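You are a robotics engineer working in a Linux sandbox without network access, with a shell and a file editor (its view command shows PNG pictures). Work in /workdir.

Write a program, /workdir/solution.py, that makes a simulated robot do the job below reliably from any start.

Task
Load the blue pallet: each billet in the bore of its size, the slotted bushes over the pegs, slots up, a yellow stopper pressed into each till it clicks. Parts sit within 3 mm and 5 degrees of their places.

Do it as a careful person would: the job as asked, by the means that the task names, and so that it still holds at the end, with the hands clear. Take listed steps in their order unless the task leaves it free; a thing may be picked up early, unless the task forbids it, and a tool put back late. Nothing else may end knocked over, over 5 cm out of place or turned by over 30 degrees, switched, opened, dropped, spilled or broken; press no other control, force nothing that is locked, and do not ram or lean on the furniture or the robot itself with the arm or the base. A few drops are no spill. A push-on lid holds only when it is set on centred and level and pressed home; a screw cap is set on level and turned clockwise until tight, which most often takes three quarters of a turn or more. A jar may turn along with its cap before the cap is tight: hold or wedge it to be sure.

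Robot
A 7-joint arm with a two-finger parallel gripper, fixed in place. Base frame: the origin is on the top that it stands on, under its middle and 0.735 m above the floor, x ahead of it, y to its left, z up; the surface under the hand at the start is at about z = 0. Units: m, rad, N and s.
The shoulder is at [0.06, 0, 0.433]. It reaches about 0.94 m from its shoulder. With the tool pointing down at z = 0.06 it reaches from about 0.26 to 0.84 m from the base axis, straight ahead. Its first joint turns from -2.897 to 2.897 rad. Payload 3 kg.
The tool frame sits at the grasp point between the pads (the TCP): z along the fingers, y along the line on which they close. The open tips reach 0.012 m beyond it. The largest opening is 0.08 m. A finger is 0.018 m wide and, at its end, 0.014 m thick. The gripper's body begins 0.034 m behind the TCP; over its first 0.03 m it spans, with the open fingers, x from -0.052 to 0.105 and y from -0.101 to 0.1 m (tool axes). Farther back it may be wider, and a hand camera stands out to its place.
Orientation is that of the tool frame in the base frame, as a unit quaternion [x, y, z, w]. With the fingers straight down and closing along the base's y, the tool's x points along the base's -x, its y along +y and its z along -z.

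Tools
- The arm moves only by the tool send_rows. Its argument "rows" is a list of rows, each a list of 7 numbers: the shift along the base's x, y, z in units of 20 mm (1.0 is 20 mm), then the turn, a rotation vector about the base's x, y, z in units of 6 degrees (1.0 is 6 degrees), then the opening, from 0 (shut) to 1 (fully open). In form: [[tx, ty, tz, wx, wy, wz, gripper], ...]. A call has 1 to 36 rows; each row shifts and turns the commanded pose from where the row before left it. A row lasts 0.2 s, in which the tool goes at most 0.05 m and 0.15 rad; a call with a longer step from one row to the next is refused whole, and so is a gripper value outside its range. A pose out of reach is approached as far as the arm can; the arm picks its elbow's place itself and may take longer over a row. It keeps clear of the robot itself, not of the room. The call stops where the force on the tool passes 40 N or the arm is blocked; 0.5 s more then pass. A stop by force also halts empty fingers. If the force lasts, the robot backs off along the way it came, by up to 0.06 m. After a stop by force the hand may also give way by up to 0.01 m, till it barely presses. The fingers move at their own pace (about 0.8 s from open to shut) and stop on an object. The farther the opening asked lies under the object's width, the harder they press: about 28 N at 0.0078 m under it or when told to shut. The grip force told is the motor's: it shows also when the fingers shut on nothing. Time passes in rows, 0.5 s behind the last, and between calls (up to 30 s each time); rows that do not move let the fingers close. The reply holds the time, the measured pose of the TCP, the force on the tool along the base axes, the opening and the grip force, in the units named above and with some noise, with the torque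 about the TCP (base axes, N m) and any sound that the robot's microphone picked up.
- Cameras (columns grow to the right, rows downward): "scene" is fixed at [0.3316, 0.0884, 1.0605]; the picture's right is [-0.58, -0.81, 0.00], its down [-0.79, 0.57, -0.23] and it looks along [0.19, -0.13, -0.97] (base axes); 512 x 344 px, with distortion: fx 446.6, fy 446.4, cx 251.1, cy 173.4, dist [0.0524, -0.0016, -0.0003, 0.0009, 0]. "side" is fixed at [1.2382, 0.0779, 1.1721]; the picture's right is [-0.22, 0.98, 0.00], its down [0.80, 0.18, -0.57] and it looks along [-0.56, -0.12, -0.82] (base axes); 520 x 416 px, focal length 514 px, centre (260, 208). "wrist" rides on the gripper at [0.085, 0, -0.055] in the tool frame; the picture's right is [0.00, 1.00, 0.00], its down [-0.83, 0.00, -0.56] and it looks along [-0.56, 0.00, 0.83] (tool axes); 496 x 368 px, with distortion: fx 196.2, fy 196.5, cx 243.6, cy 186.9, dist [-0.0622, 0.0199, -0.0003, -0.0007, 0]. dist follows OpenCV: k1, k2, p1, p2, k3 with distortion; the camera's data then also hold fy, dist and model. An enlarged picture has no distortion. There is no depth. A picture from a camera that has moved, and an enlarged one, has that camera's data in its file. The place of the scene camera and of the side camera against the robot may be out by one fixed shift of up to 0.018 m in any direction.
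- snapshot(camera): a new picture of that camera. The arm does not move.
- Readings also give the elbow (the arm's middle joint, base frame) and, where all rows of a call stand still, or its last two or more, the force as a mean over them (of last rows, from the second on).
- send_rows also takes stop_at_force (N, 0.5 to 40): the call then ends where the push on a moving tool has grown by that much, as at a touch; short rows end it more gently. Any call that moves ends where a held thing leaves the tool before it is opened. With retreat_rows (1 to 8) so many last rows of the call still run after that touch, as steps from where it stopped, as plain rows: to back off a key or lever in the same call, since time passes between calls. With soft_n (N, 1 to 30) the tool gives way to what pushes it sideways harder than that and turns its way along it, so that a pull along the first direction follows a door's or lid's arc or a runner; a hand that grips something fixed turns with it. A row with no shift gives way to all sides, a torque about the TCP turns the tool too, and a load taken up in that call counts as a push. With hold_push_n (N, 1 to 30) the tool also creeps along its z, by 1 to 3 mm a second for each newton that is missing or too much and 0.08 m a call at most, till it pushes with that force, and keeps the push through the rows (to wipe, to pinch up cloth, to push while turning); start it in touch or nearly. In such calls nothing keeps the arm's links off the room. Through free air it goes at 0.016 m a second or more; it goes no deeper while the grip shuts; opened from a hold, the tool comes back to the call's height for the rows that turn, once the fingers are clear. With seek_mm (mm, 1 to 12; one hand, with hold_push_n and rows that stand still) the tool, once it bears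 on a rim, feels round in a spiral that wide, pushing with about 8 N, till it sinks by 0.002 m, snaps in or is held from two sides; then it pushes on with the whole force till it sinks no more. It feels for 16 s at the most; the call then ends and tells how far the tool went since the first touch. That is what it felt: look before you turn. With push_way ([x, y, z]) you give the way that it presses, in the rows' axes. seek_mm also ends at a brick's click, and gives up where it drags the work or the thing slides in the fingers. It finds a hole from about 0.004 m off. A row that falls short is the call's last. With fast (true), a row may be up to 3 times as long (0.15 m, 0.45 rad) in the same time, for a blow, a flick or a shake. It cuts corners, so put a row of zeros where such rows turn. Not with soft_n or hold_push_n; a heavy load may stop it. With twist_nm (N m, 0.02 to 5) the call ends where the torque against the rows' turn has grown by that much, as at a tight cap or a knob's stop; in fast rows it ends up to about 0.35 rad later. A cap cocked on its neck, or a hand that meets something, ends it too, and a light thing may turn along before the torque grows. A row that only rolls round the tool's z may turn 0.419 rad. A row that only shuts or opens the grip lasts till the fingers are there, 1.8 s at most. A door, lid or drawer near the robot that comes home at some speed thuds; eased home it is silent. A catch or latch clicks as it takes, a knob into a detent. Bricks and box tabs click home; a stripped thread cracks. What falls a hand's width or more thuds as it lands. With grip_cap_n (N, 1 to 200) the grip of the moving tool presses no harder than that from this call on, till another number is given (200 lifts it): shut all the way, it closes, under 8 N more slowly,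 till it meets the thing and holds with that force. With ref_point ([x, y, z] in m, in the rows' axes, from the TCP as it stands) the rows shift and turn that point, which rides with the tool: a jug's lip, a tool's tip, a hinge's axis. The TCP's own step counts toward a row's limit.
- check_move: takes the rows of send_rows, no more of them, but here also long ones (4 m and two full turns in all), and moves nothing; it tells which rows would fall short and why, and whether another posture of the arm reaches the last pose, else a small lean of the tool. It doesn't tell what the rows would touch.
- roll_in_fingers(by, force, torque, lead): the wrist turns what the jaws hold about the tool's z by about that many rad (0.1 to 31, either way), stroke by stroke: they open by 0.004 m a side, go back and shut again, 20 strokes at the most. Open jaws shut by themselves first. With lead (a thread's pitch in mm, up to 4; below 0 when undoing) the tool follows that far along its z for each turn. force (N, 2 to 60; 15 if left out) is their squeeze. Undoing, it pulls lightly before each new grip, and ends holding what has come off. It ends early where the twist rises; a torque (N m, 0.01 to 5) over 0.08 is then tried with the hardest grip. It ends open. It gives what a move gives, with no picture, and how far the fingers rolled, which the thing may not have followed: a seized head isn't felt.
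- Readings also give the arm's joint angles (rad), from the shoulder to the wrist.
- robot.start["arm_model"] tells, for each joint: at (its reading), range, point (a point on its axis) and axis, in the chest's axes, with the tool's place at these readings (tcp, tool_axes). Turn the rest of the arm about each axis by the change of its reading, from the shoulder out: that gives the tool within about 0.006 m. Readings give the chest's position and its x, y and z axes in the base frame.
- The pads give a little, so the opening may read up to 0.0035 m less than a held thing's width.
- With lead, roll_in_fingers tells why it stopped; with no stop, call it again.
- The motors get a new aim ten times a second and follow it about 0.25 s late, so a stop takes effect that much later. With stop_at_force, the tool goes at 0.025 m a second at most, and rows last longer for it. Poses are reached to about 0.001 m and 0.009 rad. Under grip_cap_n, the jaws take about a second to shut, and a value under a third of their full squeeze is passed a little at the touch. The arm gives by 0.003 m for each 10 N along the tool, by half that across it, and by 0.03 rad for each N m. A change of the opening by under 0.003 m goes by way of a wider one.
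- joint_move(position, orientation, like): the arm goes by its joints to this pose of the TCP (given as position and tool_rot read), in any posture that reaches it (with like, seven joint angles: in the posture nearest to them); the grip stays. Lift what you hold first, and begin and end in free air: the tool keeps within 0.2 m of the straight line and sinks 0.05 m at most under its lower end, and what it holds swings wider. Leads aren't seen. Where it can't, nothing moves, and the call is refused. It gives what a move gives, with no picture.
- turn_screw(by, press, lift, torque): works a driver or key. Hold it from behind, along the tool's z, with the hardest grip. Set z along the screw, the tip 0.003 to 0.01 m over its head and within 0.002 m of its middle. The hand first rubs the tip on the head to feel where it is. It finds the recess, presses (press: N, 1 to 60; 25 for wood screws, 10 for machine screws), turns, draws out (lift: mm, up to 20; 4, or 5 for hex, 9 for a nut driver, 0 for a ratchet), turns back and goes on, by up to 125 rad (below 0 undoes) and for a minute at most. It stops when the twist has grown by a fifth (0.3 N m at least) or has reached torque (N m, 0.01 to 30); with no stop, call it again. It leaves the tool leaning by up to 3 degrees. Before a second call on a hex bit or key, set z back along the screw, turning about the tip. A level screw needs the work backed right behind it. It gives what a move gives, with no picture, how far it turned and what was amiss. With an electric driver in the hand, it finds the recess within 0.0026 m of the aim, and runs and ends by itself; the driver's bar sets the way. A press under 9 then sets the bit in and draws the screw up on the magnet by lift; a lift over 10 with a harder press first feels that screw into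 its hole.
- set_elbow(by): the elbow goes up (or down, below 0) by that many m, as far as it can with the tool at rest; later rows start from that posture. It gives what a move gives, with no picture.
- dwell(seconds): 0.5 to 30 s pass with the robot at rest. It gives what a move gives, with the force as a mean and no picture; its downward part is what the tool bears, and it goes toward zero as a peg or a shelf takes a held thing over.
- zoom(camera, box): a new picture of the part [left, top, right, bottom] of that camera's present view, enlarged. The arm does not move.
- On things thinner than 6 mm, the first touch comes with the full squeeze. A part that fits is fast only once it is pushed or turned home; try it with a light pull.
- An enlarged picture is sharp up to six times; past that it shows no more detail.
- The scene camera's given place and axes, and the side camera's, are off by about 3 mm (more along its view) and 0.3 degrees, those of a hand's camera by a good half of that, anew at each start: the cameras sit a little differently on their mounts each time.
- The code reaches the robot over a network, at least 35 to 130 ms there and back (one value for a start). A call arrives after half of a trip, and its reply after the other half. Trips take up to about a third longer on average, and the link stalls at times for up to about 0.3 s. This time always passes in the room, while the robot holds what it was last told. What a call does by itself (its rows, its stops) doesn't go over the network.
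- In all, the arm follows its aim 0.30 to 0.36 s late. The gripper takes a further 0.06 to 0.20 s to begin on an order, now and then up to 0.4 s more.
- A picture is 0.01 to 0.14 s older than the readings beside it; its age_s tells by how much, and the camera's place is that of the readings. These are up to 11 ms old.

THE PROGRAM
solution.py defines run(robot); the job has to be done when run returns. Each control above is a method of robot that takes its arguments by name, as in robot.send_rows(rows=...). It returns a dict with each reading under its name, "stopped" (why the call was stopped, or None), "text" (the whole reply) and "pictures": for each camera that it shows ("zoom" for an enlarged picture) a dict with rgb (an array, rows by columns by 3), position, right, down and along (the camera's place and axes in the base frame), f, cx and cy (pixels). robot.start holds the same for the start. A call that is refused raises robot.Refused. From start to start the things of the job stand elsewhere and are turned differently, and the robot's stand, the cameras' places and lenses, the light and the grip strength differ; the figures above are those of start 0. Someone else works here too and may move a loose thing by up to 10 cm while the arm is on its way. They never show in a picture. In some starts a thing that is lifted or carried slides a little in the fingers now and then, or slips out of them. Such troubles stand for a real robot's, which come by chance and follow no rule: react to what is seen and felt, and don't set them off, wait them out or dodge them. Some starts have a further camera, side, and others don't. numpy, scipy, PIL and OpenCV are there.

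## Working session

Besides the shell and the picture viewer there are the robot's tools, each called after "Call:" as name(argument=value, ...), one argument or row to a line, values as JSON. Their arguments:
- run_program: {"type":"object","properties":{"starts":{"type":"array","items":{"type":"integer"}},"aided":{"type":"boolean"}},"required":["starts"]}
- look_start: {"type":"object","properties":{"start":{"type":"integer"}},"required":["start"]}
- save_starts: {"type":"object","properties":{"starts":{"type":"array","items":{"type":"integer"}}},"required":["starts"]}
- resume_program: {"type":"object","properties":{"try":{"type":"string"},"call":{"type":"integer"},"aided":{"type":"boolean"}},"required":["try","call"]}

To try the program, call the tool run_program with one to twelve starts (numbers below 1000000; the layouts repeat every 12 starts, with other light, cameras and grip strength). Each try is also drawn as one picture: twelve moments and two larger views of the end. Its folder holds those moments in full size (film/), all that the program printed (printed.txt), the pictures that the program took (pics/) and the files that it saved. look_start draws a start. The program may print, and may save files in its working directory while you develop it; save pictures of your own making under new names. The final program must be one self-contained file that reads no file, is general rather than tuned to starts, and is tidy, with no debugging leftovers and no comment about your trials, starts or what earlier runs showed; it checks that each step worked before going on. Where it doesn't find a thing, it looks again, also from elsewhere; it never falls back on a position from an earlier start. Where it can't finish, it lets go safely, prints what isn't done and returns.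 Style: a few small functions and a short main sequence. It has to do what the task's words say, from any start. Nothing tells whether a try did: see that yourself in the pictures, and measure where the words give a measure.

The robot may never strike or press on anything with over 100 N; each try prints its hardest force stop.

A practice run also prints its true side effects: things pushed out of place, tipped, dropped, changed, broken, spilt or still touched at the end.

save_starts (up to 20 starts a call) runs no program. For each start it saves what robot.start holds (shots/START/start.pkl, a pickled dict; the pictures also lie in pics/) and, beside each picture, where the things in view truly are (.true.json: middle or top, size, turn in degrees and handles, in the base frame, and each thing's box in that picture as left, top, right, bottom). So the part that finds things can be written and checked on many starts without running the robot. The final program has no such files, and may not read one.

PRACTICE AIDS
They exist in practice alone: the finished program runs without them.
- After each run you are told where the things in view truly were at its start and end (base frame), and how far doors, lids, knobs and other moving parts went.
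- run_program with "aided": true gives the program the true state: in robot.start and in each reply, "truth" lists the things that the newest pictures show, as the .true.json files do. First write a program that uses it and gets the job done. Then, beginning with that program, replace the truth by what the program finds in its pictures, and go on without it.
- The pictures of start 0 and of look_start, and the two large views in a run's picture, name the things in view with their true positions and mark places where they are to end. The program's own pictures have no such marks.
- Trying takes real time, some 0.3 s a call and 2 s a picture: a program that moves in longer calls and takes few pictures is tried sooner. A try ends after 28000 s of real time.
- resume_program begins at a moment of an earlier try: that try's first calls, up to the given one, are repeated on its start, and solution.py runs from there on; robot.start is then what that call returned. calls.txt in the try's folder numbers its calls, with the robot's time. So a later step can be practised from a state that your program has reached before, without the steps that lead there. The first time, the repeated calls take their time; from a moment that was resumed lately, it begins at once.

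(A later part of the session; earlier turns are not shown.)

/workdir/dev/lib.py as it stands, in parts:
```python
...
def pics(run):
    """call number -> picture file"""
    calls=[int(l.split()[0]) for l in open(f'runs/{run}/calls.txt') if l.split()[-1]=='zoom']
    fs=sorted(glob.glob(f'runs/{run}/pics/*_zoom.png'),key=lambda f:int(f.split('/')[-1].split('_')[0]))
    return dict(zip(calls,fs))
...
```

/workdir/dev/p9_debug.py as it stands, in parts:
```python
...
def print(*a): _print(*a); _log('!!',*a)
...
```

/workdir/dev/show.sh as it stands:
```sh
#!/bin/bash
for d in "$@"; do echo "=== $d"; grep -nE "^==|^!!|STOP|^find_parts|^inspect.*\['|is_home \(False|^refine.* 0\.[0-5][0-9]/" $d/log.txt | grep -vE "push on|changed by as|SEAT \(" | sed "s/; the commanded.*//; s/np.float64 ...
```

```bash
cd /workdir; W=250 dev/show.sh runs/021_start106 | head -30; grep -n -m1 -B30 "^!!" runs/021_start106/log.txt | cut -c1-280
```

```text
=== runs/021_start106
46:find_parts  ...st[0.228, 0.022, -0.002] 20[0.683, 0.014, -0.002] MISSING, []) (7.2s)
202:!! the part doesnt go down
248:inspect (array([ 0.2138, -0.0549, -0.0022]), [sl[0.216, -0.054, -0.002]]) (0.9s)
249:find_parts ...st[0.498, -0.163, -0.002] sl[0.216, -0.054, -0.002] MISSING, []) (5.8s)
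272:== slotted bush cost 6.97 [ 0.1599 -0.0619 -0.0022 -0.0308 0. ] grip [ 5.1 0. 40. ] [ 0. 58.] [ 0.6618 -0.1309 -0.0022 1.0948 0. ] STAGE (1.2s)
339:!! the fingers missed the stopper
386:inspect (array([ 0.4978, -0.1629, -0.0023]), [st[0.499, -0.164, -0.002]]) (2.0s)
387:find_parts ...st[0.228, 0.021, -0.002] st[0.499, -0.164, -0.002] MISSING, []) (5.2s)
418: #276 t518 send 1 {} [0.4994, -0.1631, 0.0249] w 0.0132 F [0.0, -0.1, 3.2] J [-0.3, 0.7, -0.0, 2.3, 0.1, 0.1, -1.4] STOP stopped in row 1: the force on the tool passed its limit at 40 N (the readings are from after the stop); the c
433:== stopper cost 4.55 [ 0.2282 0.0209 -0.0023 0.6474 0. ] grip [ 0. 0. 28.5] [ 0. 36.] [ 0.6578 -0.1469 -0.0029 0.5444 0. ] STAGE (1.4s)
458:!! the fingers missed the stopper
505:inspect (array([ 0.6618, -0.1469, -0.002 ]), [st[0.659, -0.146, -0.002]]) (2.0s)
506:find_parts ...] 506:find_parts ([st[0.659, -0.146, -0.002] MISSING, []) (5.5s)
515:!! the fingers missed the stopper
562:inspect (array([ 0.6618, -0.1469, -0.0017]), [st[0.659, -0.147, -0.002]]) (1.9s)
563:find_parts ...] 563:find_parts ([st[0.659, -0.147, -0.002] MISSING, []) (5.2s)
607:!! The pallet is loaded.
172-is_home (True, 'sl', 'views', 1, 'sup 0.79', 'off', [0.1, -0.3, -1.4]) (0.0s)
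173-next_plan 
174-== slotted bush cost 1.26 [ 0.2238 -0.0568 -0.0025 -0.3341  0.    ] grip [ 0.  0. 41.] [ 0. 36.] [ 0.4709 -0.058   0.0255 -0.1402  0.    ] SEAT (0.9s)
175-best_route ('z', [160, 160, 160, 160, 160, 87], 'strain 0.86') (0.7s)
176-  #110 t214 send 14 {} [0.2569, -0.0697, 0.0877] w 0.046 F [0.3, -0.5, 0.0] J [0.0, 0.4, -0.3, 2.8, 0.3, 0.6, -0.2]  
177-  #111 zoom [158, 128, 335, 259]
178-refine sl [-0.4  0.2 -0.   0.  -0. ] 0.94/42  
179-  #112 t217 send 8 {'soft_n': 20, 'stop_at_force': 6} [0.2234, -0.0564, 0.0383] w 0.046 F [0.2, -0.9, 0.2] J [-0.1, 0.6, -0.1, 2.8, 0.4, 0.4, -0.3]  
180-  #113 t219 send 1 {} [0.2233, -0.0564, 0.0383] w 0.0293 F [1.3, 0.1, 1.1] J [-0.1, 0.6, -0.1, 2.8, 0.4, 0.4, -0.3]  
181-best_route ('z', [58, 73, 88, 88, 88, 88, 88, 75, 73, 73, 65, 58, 58, 78, 91, 113, 113, 113, 113, 113], 'strain 0.78') (0.4s)
182-  #114 t226 send 27 {} [0.4707, -0.0583, 0.1145] w 0.0293 F [-0.7, 0.1, -1.4] J [0.1, 0.6, -0.2, 2.2, 0.1, 1.0, -0.1]  
183-  #115 zoom [127, 157, 363, 332]
184-held_part ('grip [-0.1  0.4 41.2] [ 0.  48.1]', 'was', 'grip [ 0.  0. 41.] [ 0. 36.]', 0.84, '') (0.5s)
185-best_route ('z', [116, 116, 114], 'strain 0.62') (0.4s)
186-  #116 t229 send 6 {} [0.4707, -0.0578, 0.1144] w 0.0293 F [0.7, -0.3, -1.4] J [0.1, 0.7, -0.2, 2.0, 0.1, 1.3, -0.1]  
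187-  #117 zoom [127, 171, 362, 346]
188-held_part ('grip [-0.1  0.3 41.3] [ 0.  48.2]', 'was', 'grip [-0.1  0.4 41.2] [ 0.  48.1]', 0.87, '') (0.5s)
189-track_pallet (True, array([ 0.4385, -0.025 , -0.0024, -0.0028, -0.    ]), 0.83) (0.0s)
190-  #118 t231 send 5 {'soft_n': 20, 'stop_at_force': 6} [0.4691, -0.0576, 0.094] w 0.0293 F [0.6, 0.3, -1.3] J [0.1, 0.8, -0.2, 2.0, 0.1, 1.3, -0.1]  
191-  #119 t232 send 13 {'soft_n': 5, 'stop_at_force': 7} [0.469, -0.0576, 0.0927] w 0.0293 F [-0.9, -0.5, 1.8] J [0.1, 0.8, -0.2, 2.0, 0.1, 1.3, -0.1]  STOP stopped in row 3: the force on the tool changed by as much as was asked; the commanded pose now lies on the ro
192-  #120 t249 send 5 {'hold_push_n': 10, 'seek_mm': 4, 'push_way': [0, 0, -1]} [0.4701, -0.058, 0.0926] w 0.0293 F [2.6, -0.2, 3.8] J [0.1, 0.8, -0.2, 2.0, 0.1, 1.3, -0.1]  
193-best_route ('z', [114, 114, 114, 114, 91, 78, 58, 65, 82, 82, 82, 88, 88, 88, 88, 88, 88, 82, 68, 58, 58], 'strain 0.62') (0.5s)
194-  #121 t256 send 27 {} [0.2218, -0.0562, 0.0572] w 0.0292 F [-0.4, -0.7, -1.8] J [-0.0, 0.6, -0.2, 2.7, 0.2, 0.7, -0.2]  
195-  #122 zoom [127, 175, 363, 349]
196-held_part ('grip [-0.1  0.3 41.6] [ 0.  48.1]', 'was', 'grip [-0.1  0.3 41.3] [ 0.  48.2]', 0.84, '') (0.5s)
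197-  #123 t258 send 4 {'soft_n': 20, 'stop_at_force': 6} [0.2232, -0.0562, 0.0435] w 0.0292 F [0.4, -0.1, -1.7] J [-0.1, 0.6, -0.2, 2.7, 0.3, 0.7, -0.2]  
198-  #124 t259 send 6 {'soft_n': 5, 'stop_at_force': 7} [0.223, -0.0563, 0.0404] w 0.0292 F [0.0, 0.6, 0.8] J [-0.1, 0.7, -0.2, 2.7, 0.3, 0.7, -0.2]  STOP stopped in row 3: the force on the tool changed by as much as was asked; the commanded pose now lies on the ro
199-lower ('rise 1.3', False) (0.0s)
200-  #125 t260 send 1 {} [0.223, -0.0563, 0.0403] w 0.0383 F [0.0, 0.1, 0.4] J [-0.1, 0.7, -0.2, 2.7, 0.3, 0.7, -0.2]  
201-  #126 t262 send 5 {} [0.2662, -0.0713, 0.0811] w 0.0383 F [0.0, -0.3, 1.2] J [-0.0, 0.5, -0.2, 2.6, 0.2, 0.9, -0.2]  
202:!! Looking again: the part doesn't go down
```

```bash
cd /workdir; cat > dev/t25.py <<'EOF'
exec(open('dev/lib.py').read())
ims=[]
for run,ks in (('021_start110',(83,85)),('021_start106',(115,117)),('021_start102',(82,))):
    P=pics(run); ims+=[cv2.resize(cv2.imread(P[k]),(496,368)) for k in ks]
P=pics('021_start102'); k=[k for k in P if k>120][0]; print(k)
ims.append(cv2.resize(cv2.imread(P[k]),(496,368)))
cv2.imwrite('dev/a.png',np.vstack([np.hstack(ims[:3]),np.hstack(ims[3:])]))
EOF
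python3 dev/t25.py && echo ok; grep -h "^calibrate" runs/021*/log.txt | cut -c1-170; grep -h "^held_part" runs/021*/log.txt | tr -d "'[](),"| awk '{d=$7-$14; s=$5-$12; if (d>3||d<-3||s>3||s<-3) print}' | cut -c1-120
```

```text
121
ok
calibrate (array([ 0.54  , -0.0246,  0.0008, -0.0033,  0.    ]), array([-0.0078, -0.6605, -0.3043,  0.9521,  0.1058, -0.4615])) (0.1s)
calibrate (array([ 0.4898, -0.0247, -0.0006,  0.0026,  0.    ]), array([ 0.3251,  0.7229,  0.0517, -2.8182,  0.1621, -0.3455])) (0.2s)
calibrate (array([ 0.4401,  0.0251, -0.0005,  0.0021,  0.    ]), array([-1.6909,  2.0611, -1.5192, -4.1347,  0.3521,  2.0165])) (0.2s)
calibrate (array([ 0.4899,  0.025 , -0.0005, -0.0001,  0.    ]), array([-0.2287,  0.245 , -2.4695, -0.0311, -0.16  , -0.0306])) (0.1s)
calibrate (array([0.3291, 0.3643, 0.0001, 0.7843, 0.    ]), array([ 0.0609,  0.3193, -0.2583,  2.0802,  0.4095, -0.1515])) (0.2s)
calibrate (array([ 0.5397, -0.0248, -0.0011, -0.0016,  0.    ]), array([-0.8736,  0.4097,  1.5149, -1.959 , -1.5022, -0.7827])) (0.2s)
calibrate (array([ 0.4398, -0.0249, -0.0029, -0.0013,  0.    ]), array([-0.4509,  0.069 , -0.1906, -2.9389, -1.0138, -0.8967])) (0.2s)
calibrate (array([ 0.5402, -0.0247, -0.0002, -0.0034,  0.    ]), array([-0.6981,  0.461 ,  2.0391, -0.8162, -1.5376, -0.0123])) (0.2s)
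calibrate (array([ 0.5402, -0.0248, -0.0003,  0.    ,  0.    ]), array([-0.8529, -0.0862, -1.3371, -1.273 , -0.3235, -0.5794])) (0.2s)
calibrate (array([ 0.3642, -0.3993, -0.0012,  5.4985,  0.    ]), array([-0.0825, -0.4698, -0.8297, -1.7854,  0.2624, -0.733 ])) (0.1s)
calibrate (array([ 0.5401, -0.025 , -0.0008, -0.0016,  0.    ]), array([ 0.5427,  0.0339, -0.6973,  0.9718, -1.0215, -0.6994])) (0.2s)
calibrate (array([ 0.3995,  0.3642, -0.0013,  0.7827, -0.    ]), array([-1.1708,  0.0534, -0.7729,  0.5462,  0.1609,  1.3321])) (0.2s)
held_part grip -1.8 -0.3 58.4 0.  6.2 was grip  0.  0. 38. 0. 0. 0.7  0.4s
held_part grip -0.6 -0.2 44.4  0.  49.4 was grip  0.   0.  40.6  0. 50. 0.83  0.5s
held_part grip -0.4 -0.5 45.   0. 36. was grip  0.  0. 41.  0. 36. 0.87  0.5s
held_part grip  4.9  0.1 44.8  0.  57.8 was grip  5.1  0.  40.   0. 58. 0.99  0.3s
held_part grip -0.1  0.4 41.2  0.  48.1 was grip  0.  0. 41.  0. 36. 0.84  0.5s
held_part grip  0.4  0.5 28.6 0.  1.4 was grip  0.   0.  25.5 0. 0. 0.72  0.5s
held_part grip  2.5  0.1 43.2  0.  50.7 was grip  4.   0.  40.9  0. 42. 0.96  0.4s
held_part grip  1.7  0.1 46.5  0. 50. was grip  2.5  0.1 43.2  0.  50.7 0.99  0.4s
held_part grip  9.   0.1 52.5  0. 54. was grip  7.2  0.  43.5  0. 64. 0.98  0.3s
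held_part grip  1.5 -0.2 45.4  0.  46.6 was grip  3.5  0.  41.   0. 36. 0.9  0.3s
held_part grip  6.2 -0.3 47.4  0.  59.3 was grip  6.9  0.  44.   0. 60. 0.99  0.4s
held_part grip -0.1 -0.2 26.6 0.  6.7 was grip  0.   0.  25.5 0. 0. 0.76  0.5s
held_part grip -1.9  0.5 45.4  0.  47.3 was grip  0.  0. 41.  0. 36. 0.93  0.4s
held_part grip  0.2  1.4 58.1  0.  -0.2 was grip  0.  0. 38. 0. 0. 0.62  0.3s
```

```bash
cd /workdir/dev; wc -l p*.py; cat build.sh; cat p1_model.py
```

```text
  220 p1_model.py
  313 p2_vision.py
  324 p3_plan.py
  119 p4_arm.py
  322 p5_job.py
   26 p8_inject.py
   70 p9_debug.py
 1394 total
#!/bin/bash
cd /workdir
if [ "$1" = final ]; then cat dev/p[1-5]_*.py > solution.py; elif [ "$1" = inject ]; then cat dev/p[1-5]_*.py dev/p8_inject.py dev/p9_debug.py > solution.py; else cat dev/p[1-5]_*.py dev/p9_debug.py > solution.py; fi
python3 -c "import ast;ast.parse(open('solution.py').read())" && wc -l solution.py
"""Load the blue pallet: billets into their bores, bushes over the pegs, a stopper into each bush.

Things are found by fitting the edges of simple solids to pictures of the hand camera, which is
first calibrated on the pallet. A pose is [x, y, z, yaw, tilt]: a turn about the vertical, then one
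about the level y axis. It gives the TCP for the tool and the middle of the foot for a part.
"""
from collections import namedtuple
from contextlib import suppress
from dataclasses import dataclass, field, replace
from functools import cached_property, lru_cache
from itertools import product

import cv2
import numpy as np
from scipy import ndimage
from scipy.sparse import csr_matrix
from scipy.sparse.csgraph import dijkstra
from scipy.spatial import Delaunay
from scipy.spatial.transform import Rotation

# ---------------------------------------------------------------- shapes

# stack: coaxial cylinders, as (radius, bottom, top); rings: further round edges, as (radius, height);
# rests: the tilts in which the part can come to rest; tip: where the fingertips end on the upright part;
# holds: where a fallen part may be gripped; lean: the most that the hand may be tilted while it seats the part.
Kind = namedtuple("Kind", "name stack rings rests tip holds lean")
BILLETS = [Kind(f"{mm} mm billet", ((mm / 2000, 0, 0.05),), (), (0, np.pi / 2), 0.026, (0.04, 0.025), 0.65)
           for mm in (20, 25, 30, 35)]
BUSH = Kind("slotted bush", ((0.015, 0, 0.05),), ((0.0103, 0.05), (0.015, 0.042), (0.015, 0.039), (0.0103, 0)),
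            (0, np.pi / 2), 0.026, (0.04, 0.025), 0.65)
STOPPER = Kind("stopper", ((0.009, 0, 0.009), (0.013, 0.009, 0.012), (0.007, 0.012, 0.025)), (),
               (0, 1.13, np.pi / 2, 1.98, np.pi), 0.0135, (0.0105, 0.015), 0.4)
PEG = Kind("peg", ((0.0095, 0, 0.0225),), ((0.0077, 0.024),), (0,), 0, (), 0)

PLATE = np.array([0.13, 0.065, 0.028])  # half length, half width and height of the pallet
COLUMNS = (-0.093, -0.031, 0.031, 0.093)
BORE_ROW, PEG_ROW, BORE_MOUTH = 0.030, -0.033, 0.0018

# place: where the foot ends, on the pallet; depth: how far the part sinks in on its way there.
Seat = namedtuple("Seat", "kind place depth")
SEATS = ([Seat(kind, (x, BORE_ROW, 0.008), 0.020) for kind, x in zip(BILLETS, COLUMNS)]
         + [Seat(BUSH, (x, PEG_ROW, 0.028), 0.024) for x in COLUMNS]
         + [Seat(STOPPER, (x, PEG_ROW, 0.069), 0.009) for x in COLUMNS])

CAMERA_PLACE = np.array([0.085, 0, -0.055])  # in the tool frame
SIGHT_LINE = np.array([-0.27, 0, 0.963])  # from the camera, just clear of the fingers
SHOULDER = np.array([0.06, 0, 0.433])
UP = np.array([0.0, 0.0, 1.0])

Part = namedtuple("Part", "kind pose")
Solid = namedtuple("Solid", "origin axes low high round")  # a box, or the cylinder along z within it


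def axes_of(pose, flip=0.0):
    cy, sy, ct, st = np.cos(pose[3]), np.sin(pose[3]), np.cos(pose[4] + flip), np.sin(pose[4] + flip)
    return np.array([[cy * ct, -sy, cy * st], [sy * ct, cy, sy * st], [-st, 0, ct]])


def tool_axes(pose):
    """At no tilt the fingers point straight down; a positive tilt raises the camera."""
    return axes_of(pose, np.pi)


def placed(pose, local, tilt=0.0):
    """The pose at a point that is given in the frame of another pose, and tilted against it."""
    return np.r_[pose[:3] + axes_of(pose) @ local, pose[3], pose[4] + tilt]


def backed(pose, gap):
    return placed(pose, UP * gap)


def lifted(pose, rise):
    return pose + (0, 0, rise, 0, 0)


def turned(pose, yaw):
    return np.r_[pose[:3], yaw, pose[4]]


def middle(part):
    return placed(part.pose, UP * part.kind.stack[-1][2] / 2)[:3]


def upright(part):
    return abs(part.pose[4]) < 0.1


def lies(part):
    return abs(np.sin(part.pose[4])) > 0.5


def underside(part):
    """The height of the lowest point of a part."""
    cos, sin = np.cos(part.pose[4]), abs(np.sin(part.pose[4]))
    return part.pose[2] + min(z * cos - r * sin for r, *ends in part.kind.stack for z in ends)


def rested(kind, point, yaw, tilt):
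    """A part that rests on a level surface with its middle over a point of it."""
    part = Part(kind, np.r_[0, 0, 0, yaw, tilt])
    return Part(kind, np.r_[np.subtract(point[:3], (*middle(part)[:2], underside(part))), yaw, tilt])


def azimuth(point):
    return np.arctan2(point[1] - SHOULDER[1], point[0] - SHOULDER[0])


def wrapped(pose):
    """The same pose, with its yaw given within the turn that the arm's last joint covers."""
    lowest = azimuth(pose) - 0.75 * np.pi
    return turned(pose, lowest + (pose[3] - lowest) % (2 * np.pi))


def part_solids(part):
    return [Solid(part.pose[:3], axes_of(part.pose), np.array([-r, -r, z0]), np.array([r, r, z1]), True)
            for r, z0, z1 in part.kind.stack]


def plate_solid(pallet):
    return Solid(pallet[:3], axes_of(pallet), PLATE * (-1, -1, 0), PLATE, False)


def hand_boxes(opening):
    """Fingertips, fingers, palm, side box, camera, its stalk and the wrist, in the tool frame."""
    h = opening / 2
    fingers = [((-0.009, h, -0.011), (0.009, h + 0.0145, 0.012)),
               ((-0.0105, h + 0.006, -0.023), (0.0105, h + 0.021, -0.011)),
               ((-0.0105, h + 0.008, -0.036), (0.0105, h + 0.027, -0.023))]
    fingers += [((lo[0], -hi[1], lo[2]), (hi[0], -lo[1], hi[2])) for lo, hi in fingers]
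    body = [((-0.022, -0.101, -0.065), (0.022, 0.101, -0.034)), ((-0.031, -0.104, -0.115), (0.031, 0.104, -0.065)),
            ((-0.052, -0.022, -0.088), (-0.022, 0.022, -0.04)), ((0.072, -0.016, -0.08), (0.107, 0.016, -0.04)),
            ((0.03, -0.006, -0.105), (0.08, 0.006, -0.068)), ((-0.045, -0.085, -0.165), (0.05, 0.05, -0.115)),
            ((-0.05, -0.05, -0.24), (0.05, 0.05, -0.165))]
    return [(np.array(lo), np.array(hi)) for lo, hi in fingers + body]


def distance(solid, points):
    """The gap from points to a solid, along the axis of the solid on which it is largest."""
    local = (points - solid.origin) @ solid.axes
    gaps = np.maximum(solid.low - local, local - solid.high)
    across = np.hypot(local[..., 0], local[..., 1]) - solid.high[0] if solid.round else gaps[..., :2].max(-1)
    return np.maximum(across, gaps[..., 2])


def ray_span(solid, starts, ways, grow=0.0):
    """How far along each ray it enters and leaves the solid; it misses where the first is larger."""
    p, d = (starts - solid.origin) @ solid.axes, ways @ solid.axes + 1e-12
    t0, t1 = (solid.low - grow - p) / d, (solid.high + grow - p) / d
    enter, leave = np.minimum(t0, t1).max(-1), np.maximum(t0, t1).min(-1)
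    if solid.round:
        p, d = p[..., :2], d[..., :2]
        nearest = -(p * d).sum(-1) / (d * d).sum(-1)
        room = (solid.high[0] + grow) ** 2 - ((p + nearest[..., None] * d) ** 2).sum(-1)
        half = np.sign(room) * np.sqrt(np.abs(room) / (d * d).sum(-1))
        enter, leave = np.maximum(enter, nearest - half), np.minimum(leave, nearest + half)
    return enter, leave


def unhidden(points, eye, solids):
    spans = [ray_span(solid, points, eye - points, -0.0002) for solid in solids]
    return np.all([(enter > leave) | (leave < 0) for enter, leave in spans], 0)


def level_at(pallet, point):
    """The height of the surface under a point: the pallet's top or the bench."""
    return pallet[2] + PLATE[2] * (distance(plate_solid(pallet), np.r_[point[:2], pallet[2]]) < 0.002)


def ring(radius, centre):
    """Points and tangents, 2 mm apart, of a level circle."""
    a = np.linspace(0, 2 * np.pi, int(radius * 3142), endpoint=False)
    return np.c_[radius * np.cos(a), radius * np.sin(a), 0 * a] + centre, np.c_[-np.sin(a), np.cos(a), 0 * a]


def line(start, end, spacing=0.002):
    way = np.subtract(end, start)
    count = max(1, int(np.linalg.norm(way) / spacing))
    share = (np.arange(count)[:, None] + 0.5) / count
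    return start + share * way, np.tile(way / np.linalg.norm(way), (count, 1))


def joined(curves, pose=np.zeros(5)):
    points, tangents = (np.vstack(column) @ axes_of(pose).T for column in zip(*curves))
    return points + pose[:3], tangents


def part_edges(part, eye):
    """The rims of a part and its sides as they are seen from a point."""
    x, y, _ = (eye - part.pose[:3]) @ axes_of(part.pose)
    curves = [ring(r, UP * z) for r, z in part.kind.rings]
    for r, z0, z1 in part.kind.stack:
        curves += [ring(r, UP * z0), ring(r, UP * z1)]
        if np.hypot(x, y) > r:
            for a in np.arctan2(y, x) + np.arccos(r / np.hypot(x, y)) * np.array([-1, 1]):
                side = r * np.array([np.cos(a), np.sin(a), 0])
                curves.append(line(side + UP * z0, side + UP * z1))
    return joined(curves, part.pose)


def pallet_parts(pallet, filled):
    """What stands on the pallet: the parts that are loaded and the pegs that are still bare."""
    return [Part(seat.kind if seat in filled else PEG, placed(pallet, seat.place))
            for seat in SEATS if seat in filled or seat.kind is BUSH]


def pallet_model(pallet, filled):
    """The edges of the pallet with its load, as a function of the eye, and the solids that hide them."""
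    corners = PLATE * np.array([(1, 1, 1), (-1, 1, 1), (-1, -1, 1), (1, -1, 1)])
    flat = [line(corners[i - 1], corners[i], 0.003) for i in range(4)]
    flat += [ring(seat.kind.stack[0][0] + BORE_MOUTH, (*seat.place[:2], PLATE[2])) for seat in SEATS[:4]]
    parts = pallet_parts(pallet, filled)
    solids = [plate_solid(pallet)] + [solid for part in parts for solid in part_solids(part)]
    return lambda eye: joined([joined(flat, pallet)] + [part_edges(part, eye) for part in parts]), solids


def part_model(part, others=()):
    return lambda eye: part_edges(part, eye), part_solids(part) + list(others)
```

```bash
cd /workdir/dev; cat p2_vision.py
```

```text
# ---------------------------------------------------------------- vision

@dataclass
class View:
    """An undistorted picture with the camera's place and axes (right, down, along) and what hides the scene."""
    rgb: np.ndarray
    focal: float
    centre: np.ndarray
    eye: np.ndarray
    axes: np.ndarray
    blinds: list

    @cached_property
    def smooth(self):
        return cv2.GaussianBlur(self.rgb.astype(np.float32), (0, 0), 0.8)

    @cached_property
    def slopes(self):
        return [cv2.Sobel(self.smooth, cv2.CV_32F, *order, scale=1 / 8) for order in ((1, 0), (0, 1))]

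    def project(self, points):
        local = (points - self.eye) @ self.axes
        return self.centre + self.focal * local[..., :2] / np.maximum(local[..., 2:], 1e-3)

    def shows(self, points, solids=()):
        pixels = self.project(points)
        inside = ((pixels > 2) & (pixels < np.array(self.rgb.shape[1::-1]) - 3)).all(-1)
        return inside & unhidden(points, self.eye, solids)

    def sample(self, image, points, method=cv2.INTER_LINEAR):
        """The values of an image at a two-dimensional array of points."""
        return cv2.remap(image, self.project(points).astype(np.float32), None, method)


Edges = namedtuple("Edges", "points normals offsets support")


def trace(view, model, reach):
    """Look across each visible edge of a model for the picture's nearest edge that runs the same way."""
    edges, solids = model
    points, tangents = edges(view.eye)
    seen = view.shows(points, solids + view.blinds)
    points, tangents = points[seen], tangents[seen]
    if not len(points):
        return Edges(points, points, np.zeros(0), np.zeros(0))
    normals = np.cross(points - view.eye, tangents)
    normals /= np.linalg.norm(normals, axis=1, keepdims=True)
    way = view.project(points + 1e-4 * tangents) - view.project(points)
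    wx, wy = (way / np.linalg.norm(way, axis=1, keepdims=True)).T[..., None, None]
    steps = np.linspace(-reach, reach, 21)
    gx, gy = (view.sample(g, points[:, None] + steps[:, None] * normals[:, None]) for g in view.slopes)
    across, along = ((gx * wy - gy * wx) ** 2).mean(-1), ((gx * wx + gy * wy) ** 2).mean(-1)
    match = (across - 3 * along) / (across + along + 2.0)
    best = (match * across ** 0.25 * (1 - 0.6 * (steps / reach) ** 2)).argmax(1)
    return Edges(points, normals, steps[best], np.maximum(match[np.arange(len(best)), best], 0))


def support(views, model, reach=0.0008):
    """For each visible edge point of a model, from 0 to 1, how well the pictures bear it out."""
    return np.concatenate([trace(view, model, reach).support for view in views])


def robust_step(slopes, edges, reach, away, spread):
    """The change of the unknowns that best lays a model on the edges found; `away` is their distance from the guess."""
    slopes = np.vstack(slopes) * spread
    offsets, strength = (np.concatenate(column) for column in zip(*[(e.offsets, e.support) for e in edges]))
    step = np.zeros(len(spread))
    for _ in range(5):
        weight = strength ** 2 / (reach ** 2 + (4 * (offsets - slopes @ step)) ** 2)
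        weighted = slopes.T * weight
        step = np.linalg.solve(weighted @ slopes + np.eye(len(spread)), weighted @ offsets - away / spread)
    return step * spread


def pose_slopes(edges, pose):
    """How far each edge moves across itself with each of the five numbers of a pose."""
    lever = np.cross(edges.points - pose[:3], edges.normals)
    return np.c_[edges.normals, lever[:, 2], lever @ axes_of(pose)[:, 1]]


def fit(views, model_at, guess, spread, reaches):
    """Refine a pose; `spread` tells how far off each of its numbers may be."""
    pose, spread = guess, np.array(spread) + 1e-9
    for reach in reaches:
        edges = [trace(view, model_at(pose), reach) for view in views]
        pose = pose + robust_step([pose_slopes(e, pose) for e in edges], edges, reach, pose - guess, spread)
    return pose


class Grid:
    """A square of the bench, cut into cells."""

    def __init__(self, centre, half, cell):
        self.cell, self.corner = cell, np.asarray(centre[:2]) - half
        steps = np.arange(0, 2 * half, cell)
        self.xy = np.stack(np.meshgrid(steps, steps, indexing="ij"), -1) + self.corner

    def points(self, z):
        return np.dstack([self.xy, np.full(self.xy.shape[:2], z)])

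    def cells(self, points):
        index = np.clip(np.rint((points[..., :2] - self.corner) / self.cell), 0, len(self.xy) - 1).astype(int)
        return index[..., 0], index[..., 1]

    def peaks(self, score, count, apart):
        """The cells of the highest local maxima."""
        found = np.argwhere(score == ndimage.maximum_filter(score, int(2 * apart / self.cell)))
        return [tuple(cell) for cell in found[np.argsort(-score[tuple(found.T)])[:count]]]


def hue_share(rgb, low, high, saturation):
    """1 where a colour is saturated and its hue, in degrees, lies in a range, else 0."""
    hsv = cv2.cvtColor(rgb, cv2.COLOR_RGB2HSV)
    return ((hsv[..., 0] > low) & (hsv[..., 0] < high) & (hsv[..., 1] > saturation)).astype(np.float32)


def find_pallet(view, filled=()):
    """The pose of the pallet: the blue patch of its size whose edges fit best. None if none fits."""
    grid = Grid((0.3, 0), 0.9, 0.004)
    blue = hue_share(view.sample(view.smooth, grid.points(PLATE[2])), 195, 250, 0.2)
    window = Grid((0, 0), 0.18, grid.cell)
    yaws, scores = np.radians(np.arange(0, 180, 5)), []
    for yaw in yaws:
        beyond = (np.abs(window.points(0) @ axes_of((0, 0, 0, yaw, 0))) - PLATE)[..., :2].max(-1)
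        inside, around = beyond < 0, (beyond > 0.004) & (beyond < 0.024)
        scores.append(cv2.filter2D(blue, -1, inside / inside.sum() - around / around.sum()))
    scores, best, best_quality = np.array(scores), None, 0.45
    for cell in grid.peaks(scores.max(0), 3, 0.08):
        for turn in (0, np.pi):
            guess = np.r_[grid.xy[cell], 0, yaws[scores[:, cell[0], cell[1]].argmax()] + turn, 0]
            pose = fit([view], lambda p: pallet_model(p, filled), guess, (0.01, 0.01, 0.01, 0.1, 0),
                       (0.008, 0.006, 0.004, 0.003, 0.002))
            held = support([view], pallet_model(pose, filled), 0.0015)
            if len(held) > 300 and scores.max(0)[cell] > 0.5 and held.mean() > best_quality:
                best, best_quality = pose, held.mean()
    return best


def calibrate(views, pallet):
    """Fit the pallet together with the camera's shift and turn on its mount; the views are corrected in place."""
    spread = np.array([0.02, 0.02, 0.003, 0.1, 1e-9] + [0.002] * 3 + [0.003] * 3)
    total = np.zeros(len(spread))
    for reach in (0.005, 0.003, 0.002, 0.0015, 0.001, 0.001, 0.001):
        pose = pallet + total[:5]
        edges = [trace(view, pallet_model(pose, ()), reach) for view in views]
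        slopes = [np.c_[pose_slopes(e, pose), -e.normals @ v.axes, np.cross(e.normals, e.points - v.eye) @ v.axes]
                  for e, v in zip(edges, views)]
        step = robust_step(slopes, edges, reach, total, spread)
        total += step
        for view in views:
            view.eye, view.axes = nudged(view.eye, view.axes, step[5:])
    return pallet + total[:5], total[5:]


def white_balance(views, pallet):
    """The gains for red, green and blue that make the bench round the pallet grey."""
    points = ring(0.16, pallet[:3])[0]
    colours = np.vstack([view.sample(view.smooth, points[None, view.shows(points)])[0] for view in views]) + 1
    return np.median(colours.mean(1, keepdims=True) / colours, 0)


def nudged(place, axes, change):
    """A frame after a small shift and turn along its own axes."""
    return place + axes @ change[:3], axes @ Rotation.from_rotvec(change[3:]).as_matrix()


def edge_field(views, grid, z):
    """The directions of the edges that the views agree on at a height, as doubled angles."""
    points = grid.points(z)
    total, count = np.zeros((2, *points.shape[:2]), np.float32), np.zeros(points.shape[:2], np.float32)
    for view in views:
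        flat, seen = view.sample(view.smooth, points), view.shows(points)
        gy, gx = (cv2.Sobel(flat, cv2.CV_32F, *order, scale=1 / 8) for order in ((1, 0), (0, 1)))
        xx, yy, xy = (gx * gx).mean(-1), (gy * gy).mean(-1), (gx * gy).mean(-1)
        total += seen * np.array([xx - yy, 2 * xy]) / (xx + yy + 6.0)
        count += seen
    return total / np.maximum(count, 1.5)


def match_curve(directions, grid, points, tangents):
    """For each cell, how well a level curve round it lies on the edges of an edge field."""
    window, doubled = Grid((0, 0), 30 * grid.cell, grid.cell), (tangents[:, 0] + 1j * tangents[:, 1]) ** 2
    kernel = np.zeros((61, 61), complex)
    np.add.at(kernel, window.cells(points), -doubled / np.abs(doubled) / len(doubled))
    return cv2.filter2D(directions[0], -1, kernel.real) + cv2.filter2D(directions[1], -1, kernel.imag)


def outline(part, eye, z):
    """The edges of a part that show from a point, as they fall on a level plane, round the part's middle."""
    points, tangents = part_edges(part, eye)
    seen = unhidden(points, eye, part_solids(part))
    rays, tangents = points[seen] - eye, tangents[seen]
    return eye + rays * (z - eye[2]) / rays[:, 2:] - middle(part), tangents - rays * tangents[:, 2:] / rays[:, 2:]


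def standing_guesses(views, pallet, kinds):
    """Upright parts anywhere on the bench whose widest rim shows in the views."""
    grid = Grid(pallet, 0.55, 0.0015)
    fields = {top: edge_field(views, grid, pallet[2] + top) for top in {max(kind.stack)[2] for kind in kinds}}
    for kind in kinds:
        radius, _, top = max(kind.stack)
        for cell in grid.peaks(match_curve(fields[top], grid, *ring(radius, 0)), 24, 0.012):
            if level_at(pallet, grid.xy[cell]) == pallet[2]:
                yield rested(kind, (*grid.xy[cell], pallet[2]), 0, 0)


def resting_guesses(views, point, kind):
    """Poses in which a part might rest on a level surface near a point of it, by its outline in each view."""
    grid = Grid(point, 0.07, 0.0015)
    for tilt in kind.rests:
        first = rested(kind, point, 0, tilt)
        yaws, z = np.radians(np.arange(0, 360 if lies(first) else 1, 12)), middle(first)[2]
        fields = [edge_field([view], grid, z) for view in views]
        scores = np.array([sum(match_curve(directions, grid, *outline(rested(kind, point, yaw, tilt), view.eye, z))
                               for view, directions in zip(views, fields)) for yaw in yaws])
        for cell in grid.peaks(scores.max(0), 4, 0.004):
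            for turn in (0, np.pi) if lies(first) else (0,):
                yield rested(kind, (*grid.xy[cell], point[2]), yaws[scores[:, cell[0], cell[1]].argmax()] + turn, tilt)


def surface_colours(views, part, others, circles):
    """For each view, the colours on circles (radius, height) of a part's surface where they show."""
    points = joined([ring(radius, UP * z) for radius, z in circles], part.pose)[0]
    shown = [(view, points[view.shows(points, part_solids(part) + others + view.blinds)]) for view in views]
    return [view.sample(view.smooth, seen[None]) for view, seen in shown if len(seen) > 8]


def looks_right(views, part, others):
    """A stopper is yellow. The other parts are bright metal, with no label or rust, and only a bush is hollow."""
    def share(circles, *colour):
        return np.median([hue_share(c, *colour).mean() for c in surface_colours(views, part, others, circles)] or 0)

    radius, _, top = part.kind.stack[-1]
    if part.kind is STOPPER:
        return share(((0.004, top), (0.01, 0.012), (0.005, 0), (0.009, 0.005)), 30, 65, 0.4) > 0.6
    sides = [(radius, z) for z in np.linspace(0.1, 0.9, 9) * top]
    if share(sides, 30, 65, 0.5) > 0.06 or share(sides, 0, 32, 0.15) > 0.45:
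        return False
    tops = surface_colours(views, part, others, [(s * radius, top) for s in (0.3, 0.5, 0.6, 0.7, 0.8)])
    if lies(part) or not tops:
        return True
    evenness = np.median([np.divide(*np.percentile(colours.mean(-1) + 1, (10, 90))) for colours in tops])
    return evenness < 0.8 if part.kind is BUSH else evenness > 0.55


Sighting = namedtuple("Sighting", "part support evidence")


def refine(views, part, others, reaches, rise=0.0):
    """Fit a part where it rests. The evidence, unlike the mean support, grows with each edge that is seen."""
    views = [view for view in views if view.shows(middle(part))]
    views = sorted(views, key=lambda view: np.linalg.norm(view.eye - middle(part)))[:5]
    if not views:
        return Sighting(part, 0, 0)
    spread = (0.005, 0.005, rise, 0.2 * lies(part), 0)
    part = Part(part.kind, fit(views, lambda p: part_model(Part(part.kind, p), others), part.pose, spread, reaches))
    held = support(views, part_model(part, others))
    if len(held) < 25 or not looks_right(views, part, others):
        return Sighting(part, 0, 0)
    return Sighting(part, held.mean(), (held - 0.4).sum() / len(views) ** 0.5)


def best_parts(sightings, wanted, known, least):
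    """The clearest sightings, as many of each kind as are wanted and no two things in one place."""
    wanted, parts = list(wanted), []
    for part, held, _ in sorted(sightings, key=lambda sighting: -sighting.evidence):
        apart = all(np.linalg.norm(middle(part) - middle(other)) > 0.021 for other in parts + known)
        if held > least and apart and part.kind in wanted:
            wanted.remove(part.kind)
            parts.append(part)
    return parts


def even_areas(view):
    """A picture's even areas, numbered from 1."""
    slope = np.hypot(*view.slopes).max(-1) / (view.smooth.mean(-1) + 20)
    return ndimage.label(ndimage.binary_erosion(slope < 3.5 * np.median(slope), border_value=1))[0]


def bare_masks(views, points):
    """Where each view shows bench or floor: in its wide even areas, and in lesser ones that those of others cover."""
    areas = [even_areas(view) for view in views]
    shares = [np.r_[0, np.bincount(area.ravel())[1:]] / area.size for area in areas]
    under = [view.sample(area.astype(np.float32), points, cv2.INTER_NEAREST).astype(int) for view, area in zip(views, areas)]
    bare = np.any([share[numbers] > 0.14 for share, numbers in zip(shares, under)], 0)
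    for area, share, numbers in zip(areas, shares, under):
        covered = np.bincount(numbers[bare], minlength=len(share)) > 0.85 * np.bincount(numbers.flat, minlength=len(share))
        yield ndimage.binary_dilation((share > np.where(covered, 0.01, 0.14))[area], iterations=2)


def silhouettes(view, solids):
    mask = np.zeros(view.rgb.shape[:2], np.uint8)
    for origin, axes, low, high, is_round in solids:
        corners = np.array(list(product(*zip(low, high))))
        if is_round:
            corners = np.vstack([ring(high[0] + 0.006, UP * z)[0] for z in (low[2], high[2] + 0.004)])
        pixels = np.clip(view.project(origin + corners @ axes.T), -30000, 30000)
        cv2.fillConvexPoly(mask, cv2.convexHull(pixels.astype(np.int32)), 1)
    return mask


def clutter_heights(views, grid, floor, solids):
    """How high unknown things may stand on each cell: up to where the views vote for empty space.

    A line of sight to bare bench casts many votes for that, one to a known solid one, and any other one against.
    """
    votes = [np.select([bare, silhouettes(view, solids) > 0], [30, 1], -1).astype(np.float32)
             for view, bare in zip(views, bare_masks(views, grid.points(floor)))]
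    heights, covered = np.full(grid.xy.shape[:2], floor), True
    for z in floor + np.arange(0.01, 0.3, 0.01):
        covered &= sum(view.sample(image, grid.points(z)) for view, image in zip(views, votes)) <= 0
        heights[covered] = z + 0.005
    return heights
```

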